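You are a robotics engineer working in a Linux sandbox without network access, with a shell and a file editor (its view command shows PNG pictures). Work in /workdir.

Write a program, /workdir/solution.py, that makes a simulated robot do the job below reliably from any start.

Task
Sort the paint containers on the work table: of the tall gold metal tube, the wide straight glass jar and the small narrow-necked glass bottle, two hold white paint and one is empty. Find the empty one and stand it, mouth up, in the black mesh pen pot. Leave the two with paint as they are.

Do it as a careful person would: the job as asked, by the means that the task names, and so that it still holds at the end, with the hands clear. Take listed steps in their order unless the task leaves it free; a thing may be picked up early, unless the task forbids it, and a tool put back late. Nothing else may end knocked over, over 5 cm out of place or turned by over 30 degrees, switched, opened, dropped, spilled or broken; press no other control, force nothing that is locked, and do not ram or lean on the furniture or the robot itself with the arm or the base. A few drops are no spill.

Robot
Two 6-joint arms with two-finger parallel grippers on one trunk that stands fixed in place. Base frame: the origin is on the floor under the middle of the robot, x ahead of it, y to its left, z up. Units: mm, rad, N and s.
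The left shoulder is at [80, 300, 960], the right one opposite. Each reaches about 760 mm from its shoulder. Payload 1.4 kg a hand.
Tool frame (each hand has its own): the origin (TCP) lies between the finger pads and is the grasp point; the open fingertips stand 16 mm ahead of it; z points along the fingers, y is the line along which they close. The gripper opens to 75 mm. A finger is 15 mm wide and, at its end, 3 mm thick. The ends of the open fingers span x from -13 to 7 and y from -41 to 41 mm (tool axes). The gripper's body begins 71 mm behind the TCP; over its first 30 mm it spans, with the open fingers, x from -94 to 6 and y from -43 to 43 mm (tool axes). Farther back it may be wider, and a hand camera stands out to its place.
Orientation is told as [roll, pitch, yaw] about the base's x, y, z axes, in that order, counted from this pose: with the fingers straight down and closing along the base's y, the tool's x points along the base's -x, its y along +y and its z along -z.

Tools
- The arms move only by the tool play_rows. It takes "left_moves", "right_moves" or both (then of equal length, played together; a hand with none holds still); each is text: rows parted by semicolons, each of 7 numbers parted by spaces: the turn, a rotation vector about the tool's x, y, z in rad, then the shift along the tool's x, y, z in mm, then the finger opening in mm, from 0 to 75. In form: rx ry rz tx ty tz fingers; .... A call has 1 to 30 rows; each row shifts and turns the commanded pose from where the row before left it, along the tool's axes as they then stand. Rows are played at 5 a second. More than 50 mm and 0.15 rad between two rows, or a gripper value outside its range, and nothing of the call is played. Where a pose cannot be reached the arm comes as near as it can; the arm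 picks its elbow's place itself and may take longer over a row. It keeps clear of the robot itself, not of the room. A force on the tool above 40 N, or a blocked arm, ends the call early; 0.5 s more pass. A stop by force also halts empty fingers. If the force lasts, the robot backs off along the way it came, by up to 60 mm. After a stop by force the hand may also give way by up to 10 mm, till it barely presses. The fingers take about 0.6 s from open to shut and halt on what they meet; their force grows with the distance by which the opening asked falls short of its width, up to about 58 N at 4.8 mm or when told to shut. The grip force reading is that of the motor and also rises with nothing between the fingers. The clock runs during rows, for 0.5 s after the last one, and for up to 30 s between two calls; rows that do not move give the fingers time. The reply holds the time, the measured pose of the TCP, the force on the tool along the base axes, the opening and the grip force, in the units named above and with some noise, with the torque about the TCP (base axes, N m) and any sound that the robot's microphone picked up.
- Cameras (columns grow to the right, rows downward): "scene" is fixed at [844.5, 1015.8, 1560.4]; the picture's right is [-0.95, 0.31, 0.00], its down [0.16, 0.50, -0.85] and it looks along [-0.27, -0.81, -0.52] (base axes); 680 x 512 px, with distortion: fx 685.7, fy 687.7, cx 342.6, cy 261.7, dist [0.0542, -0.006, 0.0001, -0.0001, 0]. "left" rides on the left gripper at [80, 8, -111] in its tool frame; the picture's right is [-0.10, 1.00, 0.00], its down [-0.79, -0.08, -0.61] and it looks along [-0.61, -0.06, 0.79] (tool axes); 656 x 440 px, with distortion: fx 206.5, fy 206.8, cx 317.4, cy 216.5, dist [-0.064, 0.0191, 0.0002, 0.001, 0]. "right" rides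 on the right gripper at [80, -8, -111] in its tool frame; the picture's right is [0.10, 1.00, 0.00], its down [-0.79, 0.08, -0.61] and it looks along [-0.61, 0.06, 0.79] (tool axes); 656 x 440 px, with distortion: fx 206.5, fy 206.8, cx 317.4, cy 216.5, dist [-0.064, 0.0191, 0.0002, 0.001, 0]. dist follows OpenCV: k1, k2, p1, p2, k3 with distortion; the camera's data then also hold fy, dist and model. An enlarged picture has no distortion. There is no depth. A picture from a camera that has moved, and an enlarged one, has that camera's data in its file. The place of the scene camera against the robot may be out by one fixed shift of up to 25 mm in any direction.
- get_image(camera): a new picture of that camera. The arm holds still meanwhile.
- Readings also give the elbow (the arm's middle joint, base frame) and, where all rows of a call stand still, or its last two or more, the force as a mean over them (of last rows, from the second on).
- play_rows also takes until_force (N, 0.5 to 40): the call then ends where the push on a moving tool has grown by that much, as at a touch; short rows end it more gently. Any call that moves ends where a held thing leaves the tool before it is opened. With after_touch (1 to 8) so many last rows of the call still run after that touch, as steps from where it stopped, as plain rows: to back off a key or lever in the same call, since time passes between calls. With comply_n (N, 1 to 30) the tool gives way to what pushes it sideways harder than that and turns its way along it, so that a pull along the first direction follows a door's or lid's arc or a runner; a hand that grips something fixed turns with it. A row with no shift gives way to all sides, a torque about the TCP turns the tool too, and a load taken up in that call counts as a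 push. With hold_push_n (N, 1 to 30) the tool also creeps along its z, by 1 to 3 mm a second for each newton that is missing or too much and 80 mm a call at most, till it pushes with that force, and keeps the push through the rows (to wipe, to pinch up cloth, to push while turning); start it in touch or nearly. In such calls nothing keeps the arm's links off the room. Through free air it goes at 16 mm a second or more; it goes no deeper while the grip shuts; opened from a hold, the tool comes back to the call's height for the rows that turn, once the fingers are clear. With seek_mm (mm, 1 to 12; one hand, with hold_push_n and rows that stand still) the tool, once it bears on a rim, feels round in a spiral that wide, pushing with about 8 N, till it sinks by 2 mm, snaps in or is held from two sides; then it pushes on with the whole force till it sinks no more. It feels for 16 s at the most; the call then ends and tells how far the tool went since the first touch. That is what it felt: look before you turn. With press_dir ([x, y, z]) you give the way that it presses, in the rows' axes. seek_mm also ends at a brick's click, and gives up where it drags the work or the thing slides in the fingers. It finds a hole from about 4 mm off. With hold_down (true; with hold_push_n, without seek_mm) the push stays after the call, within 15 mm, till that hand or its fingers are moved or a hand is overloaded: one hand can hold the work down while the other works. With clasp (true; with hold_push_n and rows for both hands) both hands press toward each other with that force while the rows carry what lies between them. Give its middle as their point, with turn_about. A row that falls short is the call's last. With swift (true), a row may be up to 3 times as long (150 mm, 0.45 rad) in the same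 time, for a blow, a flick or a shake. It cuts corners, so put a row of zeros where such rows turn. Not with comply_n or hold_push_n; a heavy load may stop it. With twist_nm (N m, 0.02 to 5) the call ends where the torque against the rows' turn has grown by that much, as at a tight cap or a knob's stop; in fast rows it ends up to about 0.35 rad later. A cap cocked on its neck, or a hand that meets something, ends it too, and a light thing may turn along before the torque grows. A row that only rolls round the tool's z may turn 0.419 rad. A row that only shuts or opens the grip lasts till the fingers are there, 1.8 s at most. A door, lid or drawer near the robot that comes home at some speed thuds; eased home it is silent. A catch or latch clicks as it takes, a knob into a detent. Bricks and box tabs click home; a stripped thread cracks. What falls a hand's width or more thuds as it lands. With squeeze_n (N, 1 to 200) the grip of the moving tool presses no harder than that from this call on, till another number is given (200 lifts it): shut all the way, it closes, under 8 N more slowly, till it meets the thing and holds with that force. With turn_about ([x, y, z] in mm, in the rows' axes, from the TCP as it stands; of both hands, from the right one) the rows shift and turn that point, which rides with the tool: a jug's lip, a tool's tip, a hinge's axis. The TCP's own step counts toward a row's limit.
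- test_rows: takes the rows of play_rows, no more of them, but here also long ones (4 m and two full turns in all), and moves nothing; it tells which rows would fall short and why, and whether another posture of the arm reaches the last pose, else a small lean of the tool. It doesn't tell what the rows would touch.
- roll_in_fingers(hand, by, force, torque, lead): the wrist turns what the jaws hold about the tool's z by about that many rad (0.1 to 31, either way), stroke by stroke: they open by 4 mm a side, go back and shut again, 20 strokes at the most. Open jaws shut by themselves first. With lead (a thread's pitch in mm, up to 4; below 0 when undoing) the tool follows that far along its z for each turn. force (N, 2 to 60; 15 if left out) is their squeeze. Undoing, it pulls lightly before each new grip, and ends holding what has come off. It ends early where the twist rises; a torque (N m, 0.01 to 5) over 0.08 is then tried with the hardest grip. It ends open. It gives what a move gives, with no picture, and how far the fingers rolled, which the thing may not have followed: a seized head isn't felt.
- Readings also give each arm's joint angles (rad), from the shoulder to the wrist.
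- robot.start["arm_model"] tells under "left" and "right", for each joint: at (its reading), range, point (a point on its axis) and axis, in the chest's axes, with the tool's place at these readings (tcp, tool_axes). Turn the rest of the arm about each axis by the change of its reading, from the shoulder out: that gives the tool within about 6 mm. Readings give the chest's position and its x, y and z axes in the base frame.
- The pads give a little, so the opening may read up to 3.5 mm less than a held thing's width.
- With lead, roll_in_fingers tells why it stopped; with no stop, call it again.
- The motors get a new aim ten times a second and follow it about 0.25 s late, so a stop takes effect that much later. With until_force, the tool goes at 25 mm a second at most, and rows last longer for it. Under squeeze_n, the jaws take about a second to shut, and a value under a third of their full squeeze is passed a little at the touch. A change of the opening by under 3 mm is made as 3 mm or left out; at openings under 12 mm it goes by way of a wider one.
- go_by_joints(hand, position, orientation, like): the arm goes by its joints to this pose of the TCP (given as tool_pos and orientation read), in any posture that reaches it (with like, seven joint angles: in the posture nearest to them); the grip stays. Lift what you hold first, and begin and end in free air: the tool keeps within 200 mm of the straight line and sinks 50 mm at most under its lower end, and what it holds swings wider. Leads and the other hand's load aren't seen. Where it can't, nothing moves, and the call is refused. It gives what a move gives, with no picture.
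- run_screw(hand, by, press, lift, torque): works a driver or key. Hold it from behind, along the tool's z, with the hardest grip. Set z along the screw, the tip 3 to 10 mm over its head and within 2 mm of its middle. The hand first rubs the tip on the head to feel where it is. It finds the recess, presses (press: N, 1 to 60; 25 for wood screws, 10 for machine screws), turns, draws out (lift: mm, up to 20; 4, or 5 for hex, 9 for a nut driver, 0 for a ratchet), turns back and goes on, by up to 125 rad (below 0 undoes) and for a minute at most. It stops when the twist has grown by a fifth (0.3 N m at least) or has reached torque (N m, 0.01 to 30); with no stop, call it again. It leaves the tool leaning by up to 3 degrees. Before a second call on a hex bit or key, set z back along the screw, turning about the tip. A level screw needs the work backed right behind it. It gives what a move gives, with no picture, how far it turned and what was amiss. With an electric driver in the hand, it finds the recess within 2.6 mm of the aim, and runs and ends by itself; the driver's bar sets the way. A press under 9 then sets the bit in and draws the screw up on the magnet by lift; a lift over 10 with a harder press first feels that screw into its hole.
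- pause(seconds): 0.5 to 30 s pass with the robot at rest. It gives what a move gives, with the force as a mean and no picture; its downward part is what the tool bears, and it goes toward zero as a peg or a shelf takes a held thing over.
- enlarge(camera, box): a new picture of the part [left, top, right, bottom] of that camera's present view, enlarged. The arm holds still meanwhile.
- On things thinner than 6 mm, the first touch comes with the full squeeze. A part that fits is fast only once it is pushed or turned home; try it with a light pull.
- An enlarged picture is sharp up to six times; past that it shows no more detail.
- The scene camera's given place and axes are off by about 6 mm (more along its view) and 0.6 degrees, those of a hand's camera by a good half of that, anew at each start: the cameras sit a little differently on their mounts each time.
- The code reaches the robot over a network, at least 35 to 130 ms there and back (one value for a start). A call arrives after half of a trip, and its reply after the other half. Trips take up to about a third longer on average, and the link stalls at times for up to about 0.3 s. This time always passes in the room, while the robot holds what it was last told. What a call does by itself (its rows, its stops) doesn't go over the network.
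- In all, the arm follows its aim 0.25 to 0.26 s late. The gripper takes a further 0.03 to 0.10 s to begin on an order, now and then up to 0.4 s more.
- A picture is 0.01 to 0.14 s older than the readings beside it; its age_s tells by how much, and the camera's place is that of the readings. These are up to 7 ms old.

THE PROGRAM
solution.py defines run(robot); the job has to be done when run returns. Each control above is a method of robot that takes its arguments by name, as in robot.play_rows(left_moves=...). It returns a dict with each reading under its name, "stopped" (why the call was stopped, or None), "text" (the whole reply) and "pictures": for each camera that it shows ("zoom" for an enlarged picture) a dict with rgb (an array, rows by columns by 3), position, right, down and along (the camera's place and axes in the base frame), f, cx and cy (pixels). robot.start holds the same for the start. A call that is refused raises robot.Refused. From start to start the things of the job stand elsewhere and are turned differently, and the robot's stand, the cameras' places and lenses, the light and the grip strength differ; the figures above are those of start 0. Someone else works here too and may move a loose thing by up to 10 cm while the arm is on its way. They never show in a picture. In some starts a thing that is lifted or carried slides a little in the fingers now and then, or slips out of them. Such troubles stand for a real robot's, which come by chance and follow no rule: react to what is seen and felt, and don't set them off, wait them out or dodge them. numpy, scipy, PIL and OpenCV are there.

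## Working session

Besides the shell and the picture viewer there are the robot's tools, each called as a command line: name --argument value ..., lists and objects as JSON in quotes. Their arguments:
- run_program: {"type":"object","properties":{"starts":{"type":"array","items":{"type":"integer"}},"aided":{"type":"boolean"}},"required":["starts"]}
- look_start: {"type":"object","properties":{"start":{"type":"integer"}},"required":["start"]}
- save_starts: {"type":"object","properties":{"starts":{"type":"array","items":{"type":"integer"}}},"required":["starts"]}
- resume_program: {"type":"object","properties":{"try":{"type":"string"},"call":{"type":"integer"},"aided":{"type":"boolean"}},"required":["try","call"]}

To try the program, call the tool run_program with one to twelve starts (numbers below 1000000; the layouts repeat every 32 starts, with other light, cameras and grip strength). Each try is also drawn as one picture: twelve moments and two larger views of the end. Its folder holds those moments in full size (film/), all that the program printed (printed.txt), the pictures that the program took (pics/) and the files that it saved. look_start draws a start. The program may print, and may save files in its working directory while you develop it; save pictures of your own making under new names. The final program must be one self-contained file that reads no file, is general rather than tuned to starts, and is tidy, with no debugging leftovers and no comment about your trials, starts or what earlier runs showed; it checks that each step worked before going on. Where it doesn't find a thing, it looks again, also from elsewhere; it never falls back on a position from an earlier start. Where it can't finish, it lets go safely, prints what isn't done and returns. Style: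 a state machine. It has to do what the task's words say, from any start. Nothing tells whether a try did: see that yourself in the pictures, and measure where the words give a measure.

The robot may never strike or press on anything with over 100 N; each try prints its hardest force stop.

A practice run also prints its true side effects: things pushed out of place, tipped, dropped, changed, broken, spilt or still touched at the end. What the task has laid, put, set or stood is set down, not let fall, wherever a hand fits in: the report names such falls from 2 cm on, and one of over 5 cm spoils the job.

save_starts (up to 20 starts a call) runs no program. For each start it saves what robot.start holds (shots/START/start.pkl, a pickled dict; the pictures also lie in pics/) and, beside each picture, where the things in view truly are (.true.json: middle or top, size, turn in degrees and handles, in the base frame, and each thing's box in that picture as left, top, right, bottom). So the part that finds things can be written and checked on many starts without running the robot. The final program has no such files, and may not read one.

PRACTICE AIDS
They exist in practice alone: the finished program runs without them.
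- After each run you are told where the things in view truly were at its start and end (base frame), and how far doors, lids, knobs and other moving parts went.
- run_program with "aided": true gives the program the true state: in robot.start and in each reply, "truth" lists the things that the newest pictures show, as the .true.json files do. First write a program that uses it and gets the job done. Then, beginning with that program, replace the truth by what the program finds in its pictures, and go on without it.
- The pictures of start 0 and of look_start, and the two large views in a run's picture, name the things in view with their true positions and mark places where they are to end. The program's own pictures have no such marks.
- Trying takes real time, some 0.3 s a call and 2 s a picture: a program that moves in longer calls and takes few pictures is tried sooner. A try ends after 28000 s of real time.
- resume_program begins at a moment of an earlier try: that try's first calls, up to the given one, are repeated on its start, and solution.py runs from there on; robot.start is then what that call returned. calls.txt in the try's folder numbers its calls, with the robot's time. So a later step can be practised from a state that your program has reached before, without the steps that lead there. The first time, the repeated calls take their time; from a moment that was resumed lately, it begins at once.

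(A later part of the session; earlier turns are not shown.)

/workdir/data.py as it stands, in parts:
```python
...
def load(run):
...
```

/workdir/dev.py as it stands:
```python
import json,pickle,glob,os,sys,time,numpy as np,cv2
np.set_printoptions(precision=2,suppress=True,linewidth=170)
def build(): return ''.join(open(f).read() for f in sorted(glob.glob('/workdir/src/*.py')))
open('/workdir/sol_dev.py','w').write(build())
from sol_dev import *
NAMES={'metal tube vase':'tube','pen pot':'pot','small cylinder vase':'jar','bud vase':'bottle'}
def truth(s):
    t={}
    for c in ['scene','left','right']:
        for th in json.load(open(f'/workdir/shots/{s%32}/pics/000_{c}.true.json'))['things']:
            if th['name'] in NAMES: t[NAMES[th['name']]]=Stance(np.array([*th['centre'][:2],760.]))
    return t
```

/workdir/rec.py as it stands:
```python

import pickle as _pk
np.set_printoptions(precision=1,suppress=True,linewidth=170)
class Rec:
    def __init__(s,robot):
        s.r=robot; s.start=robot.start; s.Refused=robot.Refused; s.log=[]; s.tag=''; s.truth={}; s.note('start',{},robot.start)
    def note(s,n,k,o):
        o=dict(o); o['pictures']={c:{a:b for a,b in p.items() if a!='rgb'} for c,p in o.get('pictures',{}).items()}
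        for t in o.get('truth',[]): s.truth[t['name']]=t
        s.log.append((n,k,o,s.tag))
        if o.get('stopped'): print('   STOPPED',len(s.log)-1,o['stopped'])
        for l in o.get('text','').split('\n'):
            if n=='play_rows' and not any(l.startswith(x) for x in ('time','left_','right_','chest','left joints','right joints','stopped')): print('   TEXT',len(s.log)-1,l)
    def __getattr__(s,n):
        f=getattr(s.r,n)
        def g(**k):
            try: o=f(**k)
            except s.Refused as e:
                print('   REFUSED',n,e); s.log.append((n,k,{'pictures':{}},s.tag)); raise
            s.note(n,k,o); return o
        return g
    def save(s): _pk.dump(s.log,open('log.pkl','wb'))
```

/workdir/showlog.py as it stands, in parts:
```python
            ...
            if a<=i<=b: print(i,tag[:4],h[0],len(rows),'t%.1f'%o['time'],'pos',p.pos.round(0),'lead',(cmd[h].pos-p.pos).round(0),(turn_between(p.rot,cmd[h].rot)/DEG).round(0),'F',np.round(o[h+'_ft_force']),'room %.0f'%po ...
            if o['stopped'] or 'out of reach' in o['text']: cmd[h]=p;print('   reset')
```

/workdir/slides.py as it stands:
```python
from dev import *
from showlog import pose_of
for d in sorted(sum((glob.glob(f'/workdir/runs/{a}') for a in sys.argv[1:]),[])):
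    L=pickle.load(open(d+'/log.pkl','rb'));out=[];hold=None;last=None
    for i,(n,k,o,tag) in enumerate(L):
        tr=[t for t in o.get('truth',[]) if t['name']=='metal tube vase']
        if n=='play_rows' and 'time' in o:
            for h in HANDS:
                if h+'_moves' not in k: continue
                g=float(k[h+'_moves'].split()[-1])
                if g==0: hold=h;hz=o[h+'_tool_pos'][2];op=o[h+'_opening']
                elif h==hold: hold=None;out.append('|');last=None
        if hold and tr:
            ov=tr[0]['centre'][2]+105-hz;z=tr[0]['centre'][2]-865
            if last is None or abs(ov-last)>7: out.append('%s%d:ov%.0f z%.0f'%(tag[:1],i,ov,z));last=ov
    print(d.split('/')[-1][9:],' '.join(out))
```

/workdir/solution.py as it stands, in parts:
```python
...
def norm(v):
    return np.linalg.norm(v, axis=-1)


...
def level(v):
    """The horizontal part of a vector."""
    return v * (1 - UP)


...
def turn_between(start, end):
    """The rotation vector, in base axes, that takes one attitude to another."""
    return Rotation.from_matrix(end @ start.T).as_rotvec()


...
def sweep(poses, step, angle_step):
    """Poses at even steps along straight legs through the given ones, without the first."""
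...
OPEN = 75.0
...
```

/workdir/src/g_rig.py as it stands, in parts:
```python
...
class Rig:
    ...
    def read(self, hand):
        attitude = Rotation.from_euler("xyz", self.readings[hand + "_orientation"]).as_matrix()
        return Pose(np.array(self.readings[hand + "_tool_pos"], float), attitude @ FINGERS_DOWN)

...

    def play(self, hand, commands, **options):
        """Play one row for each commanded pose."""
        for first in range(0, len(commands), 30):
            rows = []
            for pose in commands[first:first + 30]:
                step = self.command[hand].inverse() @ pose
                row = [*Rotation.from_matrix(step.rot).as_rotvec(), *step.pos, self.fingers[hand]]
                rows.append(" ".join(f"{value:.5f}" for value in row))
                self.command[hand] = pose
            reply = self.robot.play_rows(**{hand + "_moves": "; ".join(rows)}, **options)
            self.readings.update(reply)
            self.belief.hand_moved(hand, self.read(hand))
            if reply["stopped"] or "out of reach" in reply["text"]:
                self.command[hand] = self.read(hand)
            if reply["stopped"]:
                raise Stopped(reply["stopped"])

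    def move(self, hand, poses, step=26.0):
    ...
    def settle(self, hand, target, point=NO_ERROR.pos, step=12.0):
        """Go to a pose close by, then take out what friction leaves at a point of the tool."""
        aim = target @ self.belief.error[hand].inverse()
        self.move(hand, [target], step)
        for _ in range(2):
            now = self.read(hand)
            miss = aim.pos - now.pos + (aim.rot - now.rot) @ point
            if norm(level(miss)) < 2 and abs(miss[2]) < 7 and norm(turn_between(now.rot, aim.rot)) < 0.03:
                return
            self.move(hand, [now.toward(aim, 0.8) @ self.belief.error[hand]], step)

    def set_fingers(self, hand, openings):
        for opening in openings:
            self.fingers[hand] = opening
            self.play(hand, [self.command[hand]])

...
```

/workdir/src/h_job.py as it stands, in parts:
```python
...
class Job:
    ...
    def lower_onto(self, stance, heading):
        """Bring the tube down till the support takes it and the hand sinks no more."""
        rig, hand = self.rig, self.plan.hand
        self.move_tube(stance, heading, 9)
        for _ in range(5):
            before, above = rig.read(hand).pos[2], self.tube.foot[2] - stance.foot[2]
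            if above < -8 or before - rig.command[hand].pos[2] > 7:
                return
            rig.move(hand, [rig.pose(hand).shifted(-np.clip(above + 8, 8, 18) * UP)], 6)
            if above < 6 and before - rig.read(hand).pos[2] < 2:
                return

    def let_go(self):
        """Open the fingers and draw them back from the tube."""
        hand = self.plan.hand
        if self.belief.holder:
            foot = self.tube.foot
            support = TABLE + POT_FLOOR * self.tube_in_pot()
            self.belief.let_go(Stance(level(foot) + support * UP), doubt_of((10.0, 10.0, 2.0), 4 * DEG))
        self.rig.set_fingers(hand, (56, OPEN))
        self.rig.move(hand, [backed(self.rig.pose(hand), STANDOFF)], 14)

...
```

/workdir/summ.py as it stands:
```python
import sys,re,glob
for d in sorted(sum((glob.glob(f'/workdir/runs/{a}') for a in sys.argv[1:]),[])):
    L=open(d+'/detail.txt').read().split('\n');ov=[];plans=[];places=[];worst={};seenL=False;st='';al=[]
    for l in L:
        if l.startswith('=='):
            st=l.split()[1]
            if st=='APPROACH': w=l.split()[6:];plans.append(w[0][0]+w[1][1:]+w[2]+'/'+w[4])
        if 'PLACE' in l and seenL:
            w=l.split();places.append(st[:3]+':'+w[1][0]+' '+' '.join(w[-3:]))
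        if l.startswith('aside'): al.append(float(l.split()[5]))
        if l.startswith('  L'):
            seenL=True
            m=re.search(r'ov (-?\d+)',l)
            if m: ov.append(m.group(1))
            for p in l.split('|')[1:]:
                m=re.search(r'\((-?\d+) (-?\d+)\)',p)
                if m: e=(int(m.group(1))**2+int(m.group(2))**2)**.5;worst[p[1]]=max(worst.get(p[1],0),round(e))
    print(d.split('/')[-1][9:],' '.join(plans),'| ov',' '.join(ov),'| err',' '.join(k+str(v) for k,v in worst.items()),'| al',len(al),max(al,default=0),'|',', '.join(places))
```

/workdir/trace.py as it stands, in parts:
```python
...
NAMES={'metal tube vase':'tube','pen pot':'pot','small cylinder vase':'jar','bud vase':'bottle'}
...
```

run_program --starts '[31,32,33,34,35,37,38,39,40,41,45,50]' --aided true

```text
start 31: the program ran to its end; ended at 64 s after 72 calls; force stops 0; side effects: none; picture: runs/010_start31/film.png
truly, at the start (base frame, mm): metal tube vase middle [649.0, 31.0, 865.0], turned 82.0 degrees; pen pot middle [565.0, -71.0, 809.0], turned 1.0 degrees; bud vase middle [505.0, -193.0, 835.0], turned 120.0 degrees; small cylinder vase middle [577.0, 193.0, 837.0], turned -7.0 degrees; stapler arm middle [650.0, -251.0, 801.0], turned to -0.0 degrees (shut 0.0, open 9.0); stapler middle [650.0, -250.0, 776.0], turned -96.0 degrees; message card middle [720.0, 220.0, 760.0], its own corners [[779.0, 264.0, 760.0], [653.0, 251.0, 760.0], [661.0, 176.0, 760.0], [787.0, 189.0, 760.0]], 100% lying open; tape dispenser middle [740.0, -250.0, 796.0], turned -80.0 degrees
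truly, at the end (base frame, mm): metal tube vase middle [568.0, -75.0, 869.0], turned 51.0 degrees; pen pot middle [565.0, -71.0, 809.0], turned 1.0 degrees; bud vase middle [505.0, -193.0, 835.0], turned 120.0 degrees; small cylinder vase middle [577.0, 193.0, 837.0], turned -7.0 degrees
truly, parts that move: stapler arm turns from 0 (shut) to 9 (open) degrees: -0 at the start, -0 to -0 on the way, -0 at the end; small spray bottle trigger turns from 0 (shut) to 20 (open) degrees: -0 at the start, -0 to -0 on the way, -0 at the end
Done: the empty tube stands mouth up in the pen pot.
RAI SUR PLA APP REA GRA LIF CAR ALI INS REL VER

start 32: the program ran to its end; ended at 62 s after 69 calls; force stops 0; side effects: none; picture: runs/010_start32/film.png
truly, at the start (base frame, mm): metal tube vase middle [702.0, 143.0, 865.0], turned 58.0 degrees; pen pot middle [653.0, 15.0, 809.0], turned 17.0 degrees; bud vase middle [551.0, -195.0, 835.0], turned 14.0 degrees; small cylinder vase middle [502.0, 331.0, 837.0], turned 0.0 degrees; stapler arm middle [650.0, -201.0, 801.0], turned to -0.0 degrees (shut 0.0, open 9.0); stapler middle [650.0, -200.0, 776.0], turned -96.0 degrees; message card middle [720.0, 270.0, 760.0], its own corners [[779.0, 314.0, 760.0], [653.0, 301.0, 760.0], [661.0, 226.0, 760.0], [787.0, 239.0, 760.0]], 100% lying open; tape dispenser middle [740.0, -200.0, 796.0], turned -80.0 degrees
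truly, at the end (base frame, mm): metal tube vase middle [657.0, 12.0, 869.0], turned 47.0 degrees; pen pot middle [653.0, 15.0, 809.0], turned 17.0 degrees; bud vase middle [551.0, -195.0, 835.0], turned 14.0 degrees; small cylinder vase middle [502.0, 331.0, 837.0], turned 0.0 degrees; stapler arm middle [650.0, -201.0, 801.0], turned to -0.0 degrees (shut 0.0, open 9.0); stapler middle [650.0, -200.0, 776.0], turned -96.0 degrees; tape dispenser middle [740.0, -200.0, 796.0], turned -80.0 degrees; small spray bottle middle [880.0, -220.0, 872.0], turned -180.0 degrees; ball of twine middle [860.0, -70.0, 795.0], turned -90.0 degrees; small spray bottle trigger middle [911.0, -220.0, 940.0], turned to -0.0 degrees (shut 0.0, open 20.0)
truly, parts that move: stapler arm turns from 0 (shut) to 9 (open) degrees: -0 at the start, -0 to -0 on the way, -0 at the end; small spray bottle trigger turns from 0 (shut) to 20 (open) degrees: -0 at the start, -0 to -0 on the way, -0 at the end
Done: the empty tube stands mouth up in the pen pot.
RAI SUR PLA APP REA GRA LIF CAR ALI INS REL VER

start 33: the program ran to its end; ended at 67 s after 75 calls; force stops 0; side effects: none; picture: runs/010_start33/film.png
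truly, at the start (base frame, mm): metal tube vase middle [668.0, 86.0, 865.0], turned -173.0 degrees; pen pot middle [637.0, -123.0, 809.0], turned 90.0 degrees; bud vase middle [487.0, -109.0, 835.0], turned -80.0 degrees; small cylinder vase middle [542.0, 118.0, 837.0], turned 167.0 degrees; stapler arm middle [600.0, -301.0, 801.0], turned to -0.0 degrees (shut 0.0, open 9.0); stapler middle [600.0, -300.0, 776.0], turned -96.0 degrees; tape dispenser middle [690.0, -300.0, 796.0], turned -80.0 degrees; message card middle [670.0, 170.0, 760.0], its own corners [[729.0, 214.0, 760.0], [603.0, 201.0, 760.0], [611.0, 126.0, 760.0], [737.0, 139.0, 760.0]], 100% lying open; small spray bottle middle [830.0, -320.0, 872.0], turned -180.0 degrees; ball of twine middle [810.0, -170.0, 795.0], turned -90.0 degrees
truly, at the end (base frame, mm): metal tube vase middle [645.0, -125.0, 869.0], turned -161.0 degrees; pen pot middle [637.0, -123.0, 809.0], turned 90.0 degrees; bud vase middle [487.0, -109.0, 835.0], turned -80.0 degrees; small cylinder vase middle [542.0, 118.0, 837.0], turned 167.0 degrees; stapler arm middle [600.0, -301.0, 801.0], turned to -0.0 degrees (shut 0.0, open 9.0); stapler middle [600.0, -300.0, 776.0], turned -96.0 degrees; tape dispenser middle [690.0, -300.0, 796.0], turned -80.0 degrees; small spray bottle middle [830.0, -320.0, 872.0], turned -180.0 degrees; ball of twine middle [810.0, -170.0, 795.0], turned -90.0 degrees; small spray bottle trigger middle [861.0, -320.0, 940.0], turned to -0.0 degrees (shut 0.0, open 20.0); message card middle [670.0, 170.0, 760.0], its own corners [[729.0, 214.0, 760.0], [603.0, 201.0, 760.0], [611.0, 126.0, 760.0], [737.0, 139.0, 760.0]], 100% lying open
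truly, parts that move: stapler arm turns from 0 (shut) to 9 (open) degrees: -0 at the start, -0 to -0 on the way, -0 at the end; small spray bottle trigger turns from 0 (shut) to 20 (open) degrees: -0 at the start, -0 to -0 on the way, -0 at the end
Done: the empty tube stands mouth up in the pen pot.
RAI SUR PLA APP REA GRA LIF CAR ALI INS REL VER

start 34: the program ran to its end; ended at 62 s after 70 calls; force stops 0; side effects: none; picture: runs/010_start34/film.png
truly, at the start (base frame, mm): metal tube vase middle [581.0, 75.0, 865.0], turned 175.0 degrees; pen pot middle [729.0, 31.0, 809.0], turned 148.0 degrees; bud vase middle [485.0, -120.0, 835.0], turned 55.0 degrees; small cylinder vase middle [589.0, 295.0, 837.0], turned -34.0 degrees; stapler arm middle [650.0, -201.0, 801.0], turned to -0.0 degrees (shut 0.0, open 9.0); stapler middle [650.0, -200.0, 776.0], turned -96.0 degrees; message card middle [720.0, 270.0, 760.0], its own corners [[779.0, 314.0, 760.0], [653.0, 301.0, 760.0], [661.0, 226.0, 760.0], [787.0, 239.0, 760.0]], 100% lying open; tape dispenser middle [740.0, -200.0, 796.0], turned -80.0 degrees
truly, at the end (base frame, mm): metal tube vase middle [738.0, 31.0, 869.0], turned 179.0 degrees; pen pot middle [729.0, 31.0, 809.0], turned 148.0 degrees; bud vase middle [485.0, -120.0, 835.0], turned 55.0 degrees; small cylinder vase middle [589.0, 295.0, 837.0], turned -34.0 degrees; stapler arm middle [650.0, -201.0, 801.0], turned to -0.0 degrees (shut 0.0, open 9.0); stapler middle [650.0, -200.0, 776.0], turned -96.0 degrees; tape dispenser middle [740.0, -200.0, 796.0], turned -80.0 degrees; ball of twine middle [860.0, -70.0, 795.0], turned -90.0 degrees
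truly, parts that move: stapler arm turns from 0 (shut) to 9 (open) degrees: -0 at the start, -0 to -0 on the way, -0 at the end; small spray bottle trigger turns from 0 (shut) to 20 (open) degrees: -0 at the start, -0 to -0 on the way, -0 at the end
Done: the empty tube stands mouth up in the pen pot.
RAI SUR PLA APP REA GRA LIF CAR ALI INS REL VER

start 35: the program ran to its end; ended at 67 s after 71 calls; force stops 0; side effects: none; picture: runs/010_start35/film.png
truly, at the start (base frame, mm): metal tube vase middle [528.0, 123.0, 865.0], turned -85.0 degrees; pen pot middle [619.0, -17.0, 809.0], turned -4.0 degrees; bud vase middle [490.0, 21.0, 835.0], turned -55.0 degrees; small cylinder vase middle [536.0, 313.0, 837.0], turned -93.0 degrees; stapler arm middle [650.0, -201.0, 801.0], turned to -0.0 degrees (shut 0.0, open 9.0); stapler middle [650.0, -200.0, 776.0], turned -96.0 degrees; message card middle [720.0, 270.0, 760.0], its own corners [[779.0, 314.0, 760.0], [653.0, 301.0, 760.0], [661.0, 226.0, 760.0], [787.0, 239.0, 760.0]], 100% lying open; tape dispenser middle [740.0, -200.0, 796.0], turned -80.0 degrees
truly, at the end (base frame, mm): metal tube vase middle [626.0, -14.0, 869.0], turned -71.0 degrees; pen pot middle [619.0, -17.0, 809.0], turned -4.0 degrees; bud vase middle [490.0, 21.0, 835.0], turned -55.0 degrees; small cylinder vase middle [536.0, 313.0, 837.0], turned -93.0 degrees; message card middle [720.0, 270.0, 760.0], its own corners [[779.0, 314.0, 760.0], [653.0, 301.0, 760.0], [661.0, 226.0, 760.0], [787.0, 239.0, 760.0]], 100% lying open; stapler arm middle [650.0, -201.0, 801.0], turned to -0.0 degrees (shut 0.0, open 9.0); stapler middle [650.0, -200.0, 776.0], turned -96.0 degrees
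truly, parts that move: stapler arm turns from 0 (shut) to 9 (open) degrees: -0 at the start, -0 to -0 on the way, -0 at the end; small spray bottle trigger turns from 0 (shut) to 20 (open) degrees: -0 at the start, -0 to -0 on the way, -0 at the end
Done: the empty tube stands mouth up in the pen pot.
RAI SUR PLA APP REA GRA LIF CAR ALI INS REL VER

start 37: the program ran to its end; ended at 94 s after 106 calls; force stops 0; side effects: none; picture: runs/010_start37/film.png
truly, at the start (base frame, mm): metal tube vase middle [696.0, -5.0, 865.0], turned 80.0 degrees; pen pot middle [702.0, -103.0, 809.0], turned -80.0 degrees; bud vase middle [530.0, -44.0, 835.0], turned -166.0 degrees; small cylinder vase middle [533.0, 67.0, 837.0], turned 175.0 degrees; stapler arm middle [650.0, -251.0, 801.0], turned to -0.0 degrees (shut 0.0, open 9.0); stapler middle [650.0, -250.0, 776.0], turned -96.0 degrees; message card middle [720.0, 220.0, 760.0], its own corners [[779.0, 264.0, 760.0], [653.0, 251.0, 760.0], [661.0, 176.0, 760.0], [787.0, 189.0, 760.0]], 100% lying open; tape dispenser middle [740.0, -250.0, 796.0], turned -80.0 degrees
truly, at the end (base frame, mm): metal tube vase middle [701.0, -104.0, 869.0], turned 42.0 degrees; pen pot middle [702.0, -103.0, 809.0], turned -80.0 degrees; bud vase middle [530.0, -44.0, 835.0], turned -166.0 degrees; small cylinder vase middle [533.0, 67.0, 837.0], turned 175.0 degrees; message card middle [720.0, 220.0, 760.0], its own corners [[779.0, 264.0, 760.0], [653.0, 251.0, 760.0], [661.0, 176.0, 760.0], [787.0, 189.0, 760.0]], 100% lying open; stapler arm middle [650.0, -251.0, 801.0], turned to -0.0 degrees (shut 0.0, open 9.0); stapler middle [650.0, -250.0, 776.0], turned -96.0 degrees
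truly, parts that move: stapler arm turns from 0 (shut) to 9 (open) degrees: -0 at the start, -0 to -0 on the way, -0 at the end; small spray bottle trigger turns from 0 (shut) to 20 (open) degrees: -0 at the start, -0 to -0 on the way, -0 at the end
   TEXT 100 right hand out of reach, approached as far as the arm can: row 1 (row 1: the arm can't take that pose from this posture; short by 0.0 mm and 0.052 rad)
Done: the empty tube stands mouth up in the pen pot.
RAI SUR PLA APP REA GRA LIF PUT PLA APP REA GRA LIF CAR ALI INS REL VER

start 38: the program ran to its end; ended at 70 s after 75 calls; force stops 0; side effects: none; picture: runs/010_start38/film.png
truly, at the start (base frame, mm): metal tube vase middle [581.0, 7.0, 865.0], turned 54.0 degrees; pen pot middle [714.0, -152.0, 809.0], turned 140.0 degrees; bud vase middle [545.0, -232.0, 835.0], turned -34.0 degrees; small cylinder vase middle [553.0, 199.0, 837.0], turned 20.0 degrees; stapler arm middle [700.0, -301.0, 801.0], turned to -0.0 degrees (shut 0.0, open 9.0); stapler middle [700.0, -300.0, 776.0], turned -96.0 degrees; tape dispenser middle [790.0, -300.0, 796.0], turned -80.0 degrees; message card middle [770.0, 170.0, 760.0], its own corners [[829.0, 214.0, 760.0], [703.0, 201.0, 760.0], [711.0, 126.0, 760.0], [837.0, 139.0, 760.0]], 100% lying open
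truly, at the end (base frame, mm): metal tube vase middle [721.0, -155.0, 869.0], turned 13.0 degrees; pen pot middle [714.0, -152.0, 809.0], turned 140.0 degrees; bud vase middle [545.0, -232.0, 835.0], turned -34.0 degrees; small cylinder vase middle [553.0, 199.0, 837.0], turned 20.0 degrees; message card middle [770.0, 170.0, 760.0], its own corners [[829.0, 214.0, 760.0], [703.0, 201.0, 760.0], [711.0, 126.0, 760.0], [837.0, 139.0, 760.0]], 100% lying open; stapler arm middle [700.0, -301.0, 801.0], turned to -0.0 degrees (shut 0.0, open 9.0)
truly, parts that move: stapler arm turns from 0 (shut) to 9 (open) degrees: -0 at the start, -0 to -0 on the way, -0 at the end; small spray bottle trigger turns from 0 (shut) to 20 (open) degrees: -0 at the start, -0 to -0 on the way, -0 at the end
Done: the empty tube stands mouth up in the pen pot.
RAI SUR PLA APP REA GRA LIF CAR ALI INS REL VER

start 39: the program ran to its end; ended at 72 s after 77 calls; force stops 0; side effects: none; picture: runs/010_start39/film.png
truly, at the start (base frame, mm): metal tube vase middle [536.0, -68.0, 865.0], turned -128.0 degrees; pen pot middle [735.0, -45.0, 809.0], turned 75.0 degrees; bud vase middle [564.0, -250.0, 835.0], turned -172.0 degrees; small cylinder vase middle [563.0, 283.0, 837.0], turned 92.0 degrees; stapler arm middle [650.0, -301.0, 801.0], turned to -0.0 degrees (shut 0.0, open 9.0); stapler middle [650.0, -300.0, 776.0], turned -96.0 degrees; tape dispenser middle [740.0, -300.0, 796.0], turned -80.0 degrees; message card middle [720.0, 170.0, 760.0], its own corners [[779.0, 214.0, 760.0], [653.0, 201.0, 760.0], [661.0, 126.0, 760.0], [787.0, 139.0, 760.0]], 100% lying open
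truly, at the end (base frame, mm): metal tube vase middle [744.0, -44.0, 869.0], turned -113.0 degrees; pen pot middle [735.0, -45.0, 809.0], turned 75.0 degrees; bud vase middle [564.0, -250.0, 835.0], turned -172.0 degrees; small cylinder vase middle [563.0, 283.0, 837.0], turned 92.0 degrees; message card middle [720.0, 170.0, 760.0], its own corners [[779.0, 214.0, 760.0], [653.0, 201.0, 760.0], [661.0, 126.0, 760.0], [787.0, 139.0, 760.0]], 100% lying open; stapler arm middle [650.0, -301.0, 801.0], turned to -0.0 degrees (shut 0.0, open 9.0); stapler middle [650.0, -300.0, 776.0], turned -96.0 degrees
truly, parts that move: stapler arm turns from 0 (shut) to 9 (open) degrees: -0 at the start, -0 to -0 on the way, -0 at the end; small spray bottle trigger turns from 0 (shut) to 20 (open) degrees: -0 at the start, -0 to -0 on the way, -0 at the end
Done: the empty tube stands mouth up in the pen pot.
RAI SUR PLA APP REA GRA LIF CAR ALI INS REL VER

start 40: the program ran to its end; ended at 79 s after 80 calls; force stops 0; side effects: none; picture: runs/010_start40/film.png
truly, at the start (base frame, mm): metal tube vase middle [584.0, 277.0, 865.0], turned 139.0 degrees; pen pot middle [687.0, -50.0, 809.0], turned 11.0 degrees; bud vase middle [487.0, 12.0, 835.0], turned 0.0 degrees; small cylinder vase middle [501.0, 161.0, 837.0], turned -137.0 degrees; stapler arm middle [650.0, -201.0, 801.0], turned to -0.0 degrees (shut 0.0, open 9.0); stapler middle [650.0, -200.0, 776.0], turned -96.0 degrees; message card middle [720.0, 270.0, 760.0], its own corners [[779.0, 314.0, 760.0], [653.0, 301.0, 760.0], [661.0, 226.0, 760.0], [787.0, 239.0, 760.0]], 100% lying open; tape dispenser middle [740.0, -200.0, 796.0], turned -80.0 degrees
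truly, at the end (base frame, mm): metal tube vase middle [692.0, -48.0, 869.0], turned 141.0 degrees; pen pot middle [687.0, -50.0, 809.0], turned 11.0 degrees; bud vase middle [487.0, 12.0, 835.0], turned 0.0 degrees; small cylinder vase middle [501.0, 161.0, 837.0], turned -137.0 degrees; stapler arm middle [650.0, -201.0, 801.0], turned to -0.0 degrees (shut 0.0, open 9.0); stapler middle [650.0, -200.0, 776.0], turned -96.0 degrees; tape dispenser middle [740.0, -200.0, 796.0], turned -80.0 degrees; small spray bottle middle [880.0, -220.0, 872.0], turned -180.0 degrees; ball of twine middle [860.0, -70.0, 795.0], turned -90.0 degrees; small spray bottle trigger middle [911.0, -220.0, 940.0], turned to -0.0 degrees (shut 0.0, open 20.0)
truly, parts that move: stapler arm turns from 0 (shut) to 9 (open) degrees: -0 at the start, -0 to -0 on the way, -0 at the end; small spray bottle trigger turns from 0 (shut) to 20 (open) degrees: -0 at the start, -0 to -0 on the way, -0 at the end
Done: the empty tube stands mouth up in the pen pot.
RAI SUR PLA APP REA GRA LIF CAR ALI INS REL VER

start 41: the program ran to its end; ended at 97 s after 100 calls; force stops 0; side effects: none; picture: runs/010_start41/film.png
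truly, at the start (base frame, mm): metal tube vase middle [504.0, 50.0, 865.0], turned -16.0 degrees; pen pot middle [684.0, 31.0, 809.0], turned 133.0 degrees; bud vase middle [491.0, -195.0, 835.0], turned -62.0 degrees; small cylinder vase middle [562.0, 218.0, 837.0], turned -133.0 degrees; stapler arm middle [650.0, -201.0, 801.0], turned to -0.0 degrees (shut 0.0, open 9.0); stapler middle [650.0, -200.0, 776.0], turned -96.0 degrees; message card middle [720.0, 270.0, 760.0], its own corners [[779.0, 314.0, 760.0], [653.0, 301.0, 760.0], [661.0, 226.0, 760.0], [787.0, 239.0, 760.0]], 100% lying open; tape dispenser middle [740.0, -200.0, 796.0], turned -80.0 degrees
truly, at the end (base frame, mm): metal tube vase middle [691.0, 31.0, 869.0], turned -45.0 degrees; pen pot middle [684.0, 31.0, 809.0], turned 133.0 degrees; bud vase middle [491.0, -195.0, 835.0], turned -62.0 degrees; small cylinder vase middle [562.0, 218.0, 837.0], turned -133.0 degrees; stapler arm middle [650.0, -201.0, 801.0], turned to -0.0 degrees (shut 0.0, open 9.0); stapler middle [650.0, -200.0, 776.0], turned -96.0 degrees; tape dispenser middle [740.0, -200.0, 796.0], turned -80.0 degrees; small spray bottle middle [880.0, -220.0, 872.0], turned -180.0 degrees; small spray bottle trigger middle [911.0, -220.0, 940.0], turned to -0.0 degrees (shut 0.0, open 20.0); ball of twine middle [860.0, -70.0, 795.0], turned -90.0 degrees
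truly, parts that move: stapler arm turns from 0 (shut) to 9 (open) degrees: -0 at the start, -0 to -0 on the way, -0 at the end; small spray bottle trigger turns from 0 (shut) to 20 (open) degrees: -0 at the start, -0 to -0 on the way, -0 at the end
Done: the empty tube stands mouth up in the pen pot.
RAI SUR PLA APP REA GRA LIF PUT PLA APP REA GRA LIF CAR ALI INS REL VER

start 45: the program ran to its end; ended at 74 s after 74 calls; force stops 0; side effects: none; picture: runs/010_start45/film.png
truly, at the start (base frame, mm): metal tube vase middle [601.0, 56.0, 865.0], turned 92.0 degrees; pen pot middle [710.0, -10.0, 809.0], turned 79.0 degrees; bud vase middle [501.0, -180.0, 835.0], turned -129.0 degrees; small cylinder vase middle [439.0, 255.0, 837.0], turned 101.0 degrees; stapler arm middle [600.0, -301.0, 801.0], turned to -0.0 degrees (shut 0.0, open 9.0); stapler middle [600.0, -300.0, 776.0], turned -96.0 degrees; tape dispenser middle [690.0, -300.0, 796.0], turned -80.0 degrees; message card middle [670.0, 170.0, 760.0], its own corners [[729.0, 214.0, 760.0], [603.0, 201.0, 760.0], [611.0, 126.0, 760.0], [737.0, 139.0, 760.0]], 100% lying open; small spray bottle middle [830.0, -320.0, 872.0], turned -180.0 degrees; ball of twine middle [810.0, -170.0, 795.0], turned -90.0 degrees
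truly, at the end (base frame, mm): metal tube vase middle [722.0, -5.0, 869.0], turned 82.0 degrees; pen pot middle [712.0, -9.0, 809.0], turned 80.0 degrees; bud vase middle [501.0, -180.0, 835.0], turned -129.0 degrees; small cylinder vase middle [439.0, 255.0, 837.0], turned 101.0 degrees; message card middle [670.0, 170.0, 760.0], its own corners [[729.0, 214.0, 760.0], [603.0, 201.0, 760.0], [611.0, 126.0, 760.0], [737.0, 139.0, 760.0]], 100% lying open; stapler arm middle [600.0, -301.0, 801.0], turned to -0.0 degrees (shut 0.0, open 9.0); stapler middle [600.0, -300.0, 776.0], turned -96.0 degrees; tape dispenser middle [690.0, -300.0, 796.0], turned -80.0 degrees
truly, parts that move: stapler arm turns from 0 (shut) to 9 (open) degrees: -0 at the start, -0 to -0 on the way, -0 at the end; small spray bottle trigger turns from 0 (shut) to 20 (open) degrees: -0 at the start, -0 to -0 on the way, -0 at the end
Done: the empty tube stands mouth up in the pen pot.
RAI SUR PLA APP REA GRA LIF CAR ALI INS REL VER

start 50: the program ran to its end; ended at 71 s after 69 calls; force stops 0; side effects: none; picture: runs/010_start50/film.png
truly, at the start (base frame, mm): metal tube vase middle [609.0, 173.0, 865.0], turned 9.0 degrees; pen pot middle [624.0, -79.0, 809.0], turned -69.0 degrees; bud vase middle [484.0, -113.0, 835.0], turned 116.0 degrees; small cylinder vase middle [506.0, 158.0, 837.0], turned 43.0 degrees; stapler arm middle [650.0, -251.0, 801.0], turned to -0.0 degrees (shut 0.0, open 9.0); stapler middle [650.0, -250.0, 776.0], turned -96.0 degrees; message card middle [720.0, 220.0, 760.0], its own corners [[779.0, 264.0, 760.0], [653.0, 251.0, 760.0], [661.0, 176.0, 760.0], [787.0, 189.0, 760.0]], 100% lying open; tape dispenser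 middle [740.0, -250.0, 796.0], turned -80.0 degrees
truly, at the end (base frame, mm): metal tube vase middle [634.0, -84.0, 869.0], turned 16.0 degrees; pen pot middle [624.0, -79.0, 809.0], turned -69.0 degrees; bud vase middle [484.0, -113.0, 835.0], turned 116.0 degrees; small cylinder vase middle [506.0, 158.0, 837.0], turned 43.0 degrees; stapler arm middle [650.0, -251.0, 801.0], turned to -0.0 degrees (shut 0.0, open 9.0); stapler middle [650.0, -250.0, 776.0], turned -96.0 degrees; tape dispenser middle [740.0, -250.0, 796.0], turned -80.0 degrees; small spray bottle middle [880.0, -270.0, 872.0], turned -180.0 degrees; ball of twine middle [860.0, -120.0, 795.0], turned -90.0 degrees; small spray bottle trigger middle [911.0, -270.0, 940.0], turned to -0.0 degrees (shut 0.0, open 20.0)
truly, parts that move: stapler arm turns from 0 (shut) to 9 (open) degrees: -0 at the start, -0 to -0 on the way, -0 at the end; small spray bottle trigger turns from 0 (shut) to 20 (open) degrees: -0 at the start, -0 to -0 on the way, -0 at the end
Done: the empty tube stands mouth up in the pen pot.
RAI SUR PLA APP REA GRA LIF CAR ALI INS REL VER
```

```bash
cd /workdir && python summ.py '010*'; python slides.py '010_start37' '010_start41'; python - <<'E'
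import pickle,glob
for f in sorted(glob.glob('runs/*/log.pkl')):
    for i,e in enumerate(pickle.load(open(f,'rb'))):
        t=e[2].get('text','') if isinstance(e,tuple) and len(e)>2 and isinstance(e[2],dict) else ''
        for l in t.split('\n'):
            if 'reach' in l: print(f[5:-8],i,l[:330])
E
python showlog.py runs/010_start37 94 103 | cut -c1-140
```

```text
31 l146p15/0 | ov 59 59 61 60 60 59 58 67 | err t13 b12 j10 p11 | al 2 1.2 | 
32 l146p10/0 | ov 66 70 68 67 66 65 65 61 | err t8 b8 j8 p6 | al 2 1.8 | 
33 l170p10/7 | ov 38 39 38 36 36 37 35 40 | err t11 b7 j9 p11 | al 2 1.3 | 
34 l146p10/7 | ov 66 63 60 57 57 57 56 61 | err t13 b17 j11 p14 | al 2 1.4 | 
35 r170p20/0 | ov 44 44 41 42 43 45 43 45 | err t7 b10 j9 p8 | al 2 1.7 | 
37 r170p10/0 r170p10/0 | ov 16 38 38 40 40 39 39 37 46 41 | err t7 b6 j6 p7 | al 2 1.2 | REA:p r5s6 was s6, VER:t s6l5r7 was l5r7
38 r170p25/10 | ov 43 42 38 35 35 32 34 48 | err t10 b9 j7 p10 | al 2 2.2 | VER:t s6l6r7 was l6r6
39 r146p5/7 | ov 49 47 46 48 46 45 48 48 44 | err t5 b6 j5 p5 | al 2 1.5 | 
40 l132p10/4 | ov 78 79 77 76 75 71 70 68 68 67 74 | err t5 b12 j5 p6 | al 3 1.6 | 
41 l146p5/0 l146p10/0 | ov 43 62 61 59 58 58 57 53 62 | err t6 b8 j6 p5 | al 2 1.6 | VER:t s6l6r7 was l6r7
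45 r146p15/10 | ov 69 68 65 66 65 65 68 | err t7 b6 j7 p9 | al 2 1.4 | VER:t s7l6r6 was l6r6
50 l170p30/10 | ov 44 42 43 42 42 39 40 49 | err t8 b9 j8 p8 | al 2 2.1 | 
37 G28:ov38 z0 L31:ov1 z3 | G60:ov33 z0 |
41 G29:ov49 z0 L30:ov29 z0 | G59:ov46 z0 I85:ov38 z58 |
003_start0 3 left hand would fall short: row 1, 2 (row 1: joint 4 at its end (1 is at the shoulder); short by 82.0 mm and 0.0 rad; no clear posture reaches the last pose from here)
003_start0 4 left hand out of reach, approached as far as the arm can: row 5 (row 5: joint 4 at its end (1 is at the shoulder); short by 19.0 mm and 0.0 rad)
003_start0 4 right hand out of reach, approached as far as the arm can: row 5 (row 5: joint 4 at its end (1 is at the shoulder); short by 12.0 mm and 0.0 rad)
004_start0 53 left hand out of reach, approached as far as the arm can: row 1 (row 1: the arm is stretched; short by 19.0 mm and 0.0 rad)
004_start0 54 left hand out of reach, approached as far as the arm can: row 1 (row 1: the arm is stretched; short by 25.0 mm and 0.0 rad)
005_start23 66 left hand out of reach, approached as far as the arm can: row 1 (row 1: the arm is stretched; short by 9.0 mm and 0.017 rad)
006_start20 54 left hand out of reach, approached as far as the arm can: row 1 (row 1: the arm can't take that pose from this posture; short by 0.0 mm and 0.052 rad)
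009_start30 83 right hand out of reach, approached as far as the arm can: row 1 (row 1: the arm can't take that pose from this posture; short by 0.0 mm and 0.052 rad)
010_start37 100 right hand out of reach, approached as far as the arm can: row 1 (row 1: the arm can't take that pose from this posture; short by 0.0 mm and 0.052 rad)
94 INSE r 9 t82.8 pos [711. -98. 945.] lead [ 1. -1. -4.] [-0. -0.  0.] F [2. 0. 2.] room 87 op 45.2 50.2 tube [ 702. -104.  869.] 0
95 INSE r 3 t83.9 pos [711. -98. 944.] lead [ -1.  -1. -14.] [-1.  1. -0.] F [-4. -1.  3.] room 86 op 45.2 49.5 tube [ 702. -104.  869.] 0
96 INSE r 3 t85.1 pos [712. -98. 944.] lead [ -3.  -2. -24.] [-1.  3. -0.] F [-4. -0. -0.] room 86 op 45.2 49.6 tube [ 702. -104.  869.] 0
     tube [ 702. -104.  869.] tilt 0
100 RELE r 1 t87.0 pos [711. -98. 945.] lead [ -3.  -3. -25.] [-2.  3. -0.] F [0. 1. 1.] room 86 op 56.2 0.0 tube [ 701. -104.  869.] 0
   reset
101 RELE r 1 t88.0 pos [711. -97. 945.] lead [ 0. -0.  0.] [0. 0. 0.] F [0. 0. 1.] room 86 op 75.0 0.0 tube [ 701. -104.  869.] 0
102 RELE r 8 t90.1 pos [ 629. -124.  923.] lead [ 2.  1. 35.] [ 0. -1.  0.] F [ 7.  2. -3.] room 126 op 75.0 0.0 tube [ 701. -104.  869.] 0
103 VERI r 13 t93.3 pos [ 402. -238. 1109.] lead [ 3. -1. 26.] [-0.  0.  0.] F [-4.  1. -4.] room 41 op 75.0 0.0 tube [ 701. -104.  869.] 0
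```

```bash
cd /workdir && python - <<'E'
def sub(p,a,b):
    s=open(p).read();assert s.count(a)==1,(p,a,s.count(a));open(p,'w').write(s.replace(a,b))
G='src/g_rig.py'
sub(G,'''            if reply["stopped"] or "out of reach" in reply["text"]:
                self.command[hand] = self.read(hand)
            if reply["stopped"]:
''','''            if reply["stopped"]:
                self.command[hand] = self.read(hand)
''')
sub(G,'''    def play(self, hand, commands, **options):''','''    def is_borne(self, hand):
        """Whether a hand stays well over its command, as when its load has come to rest."""
        return self.read(hand).pos[2] - self.command[hand].pos[2] > 7

    def play(self, hand, commands):''')
sub(G,'''"; ".join(rows)}, **options)''','''"; ".join(rows)})''')
sub(G,'''            if norm(level(miss)) < 2 and abs(miss[2]) < 7 and norm(turn_between(now.rot, aim.rot)) < 0.03:
                return
''','''            there = norm(level(miss)) < 2 and abs(miss[2]) < 7 and norm(turn_between(now.rot, aim.rot)) < 0.03
            if there or miss[2] < 0 and self.is_borne(hand):
                return
''')
sub(G,'''    def set_fingers(self, hand, openings):''','''    def relax(self, hand):
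        """Bring the command back to where the hand is, so that it presses on nothing."""
        self.play(hand, sweep([self.command[hand], self.read(hand)], 20, 0.08))

    def set_fingers(self, hand, openings):''')
J='src/h_job.py'
sub(J,'''            if above < -8 or before - rig.command[hand].pos[2] > 7:''','''            if above < -8 or rig.is_borne(hand):''')
sub(J,'''        self.rig.set_fingers(hand, (56, OPEN))''','''        self.rig.relax(hand)
        self.rig.set_fingers(hand, (56, OPEN))''')
sub('showlog.py',''' or 'out of reach' in o['text']''','')
E
cat > drop.py <<'E'

# practice only: weaken the grip once, somewhere in the carry
_rec_get=Rec.__getattr__
def _drop_get(s,n):
    g=_rec_get(s,n)
    if n!='play_rows': return g
    D=s.__dict__.setdefault('drop',{'rng':np.random.default_rng(int(abs(s.start['left_tool_pos'][0]*10+s.start['right_tool_pos'][2]*1000))+DROP_SEED),'done':False})
    D.setdefault('left',int(D['rng'].integers(*DROP_ROWS)))
    def h(**k):
        key=[x for x in k if x.endswith('_moves')][0];rows=k[key].split(';')
        if D['done'] or s.tag not in('CARRY','ALIGN') or float(rows[-1].split()[-1])>0: return g(**k)
        if len(rows)<=D['left']: D['left']-=len(rows);return g(**k)
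        D['done']=True;r=D['left']
        if r:
            o=g(**{key:';'.join(rows[:r])})
            if o['stopped']: return o
        t=s.truth['metal tube vase']['centre'];p=s.truth['pen pot']['centre']
        o=g(**{key:';'.join(rows[r:]+['0 0 0 0 0 0 0']*6)},squeeze_n=1)
        print('DROP z%.0f d%.0f'%(t[2]-865,np.hypot(t[0]-p[0],t[1]-p[1])),end=' ')
        o2=g(**{key:'0 0 0 0 0 0 0; 0 0 0 0 0 0 0'},squeeze_n=200)
        if DROP_END: raise KeyboardInterrupt
        return {**o2,'stopped':o['stopped'] or o2['stopped']}
    return h
Rec.__getattr__=_drop_get
_run0=run
def run(robot):
    try: _run0(robot)
    except KeyboardInterrupt:
        robot.pause(seconds=3);o=robot.get_image(camera='scene')
        print([(t['name'][:5],t['tilt']) for t in o.get('truth',[]) if t['name'] in NAMES])
E
cat > mk.sh <<'E'
#!/bin/bash
cd /workdir
if [ "$1" = final ]; then cat src/[a-y]*.py | grep -v '# DEV$' > solution.py
elif [ "$1" = drop ]; then (cat src/*.py rec.py trace.py drop.py; echo "DROP_SEED,DROP_ROWS,DROP_END=$2") > solution.py
else cat src/*.py rec.py trace.py > solution.py; fi
python -c "import ast;ast.parse(open('/workdir/solution.py').read())" && wc -l solution.py
E
./mk.sh drop "0,(5,24),True"
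```

```text
1469 solution.py
```

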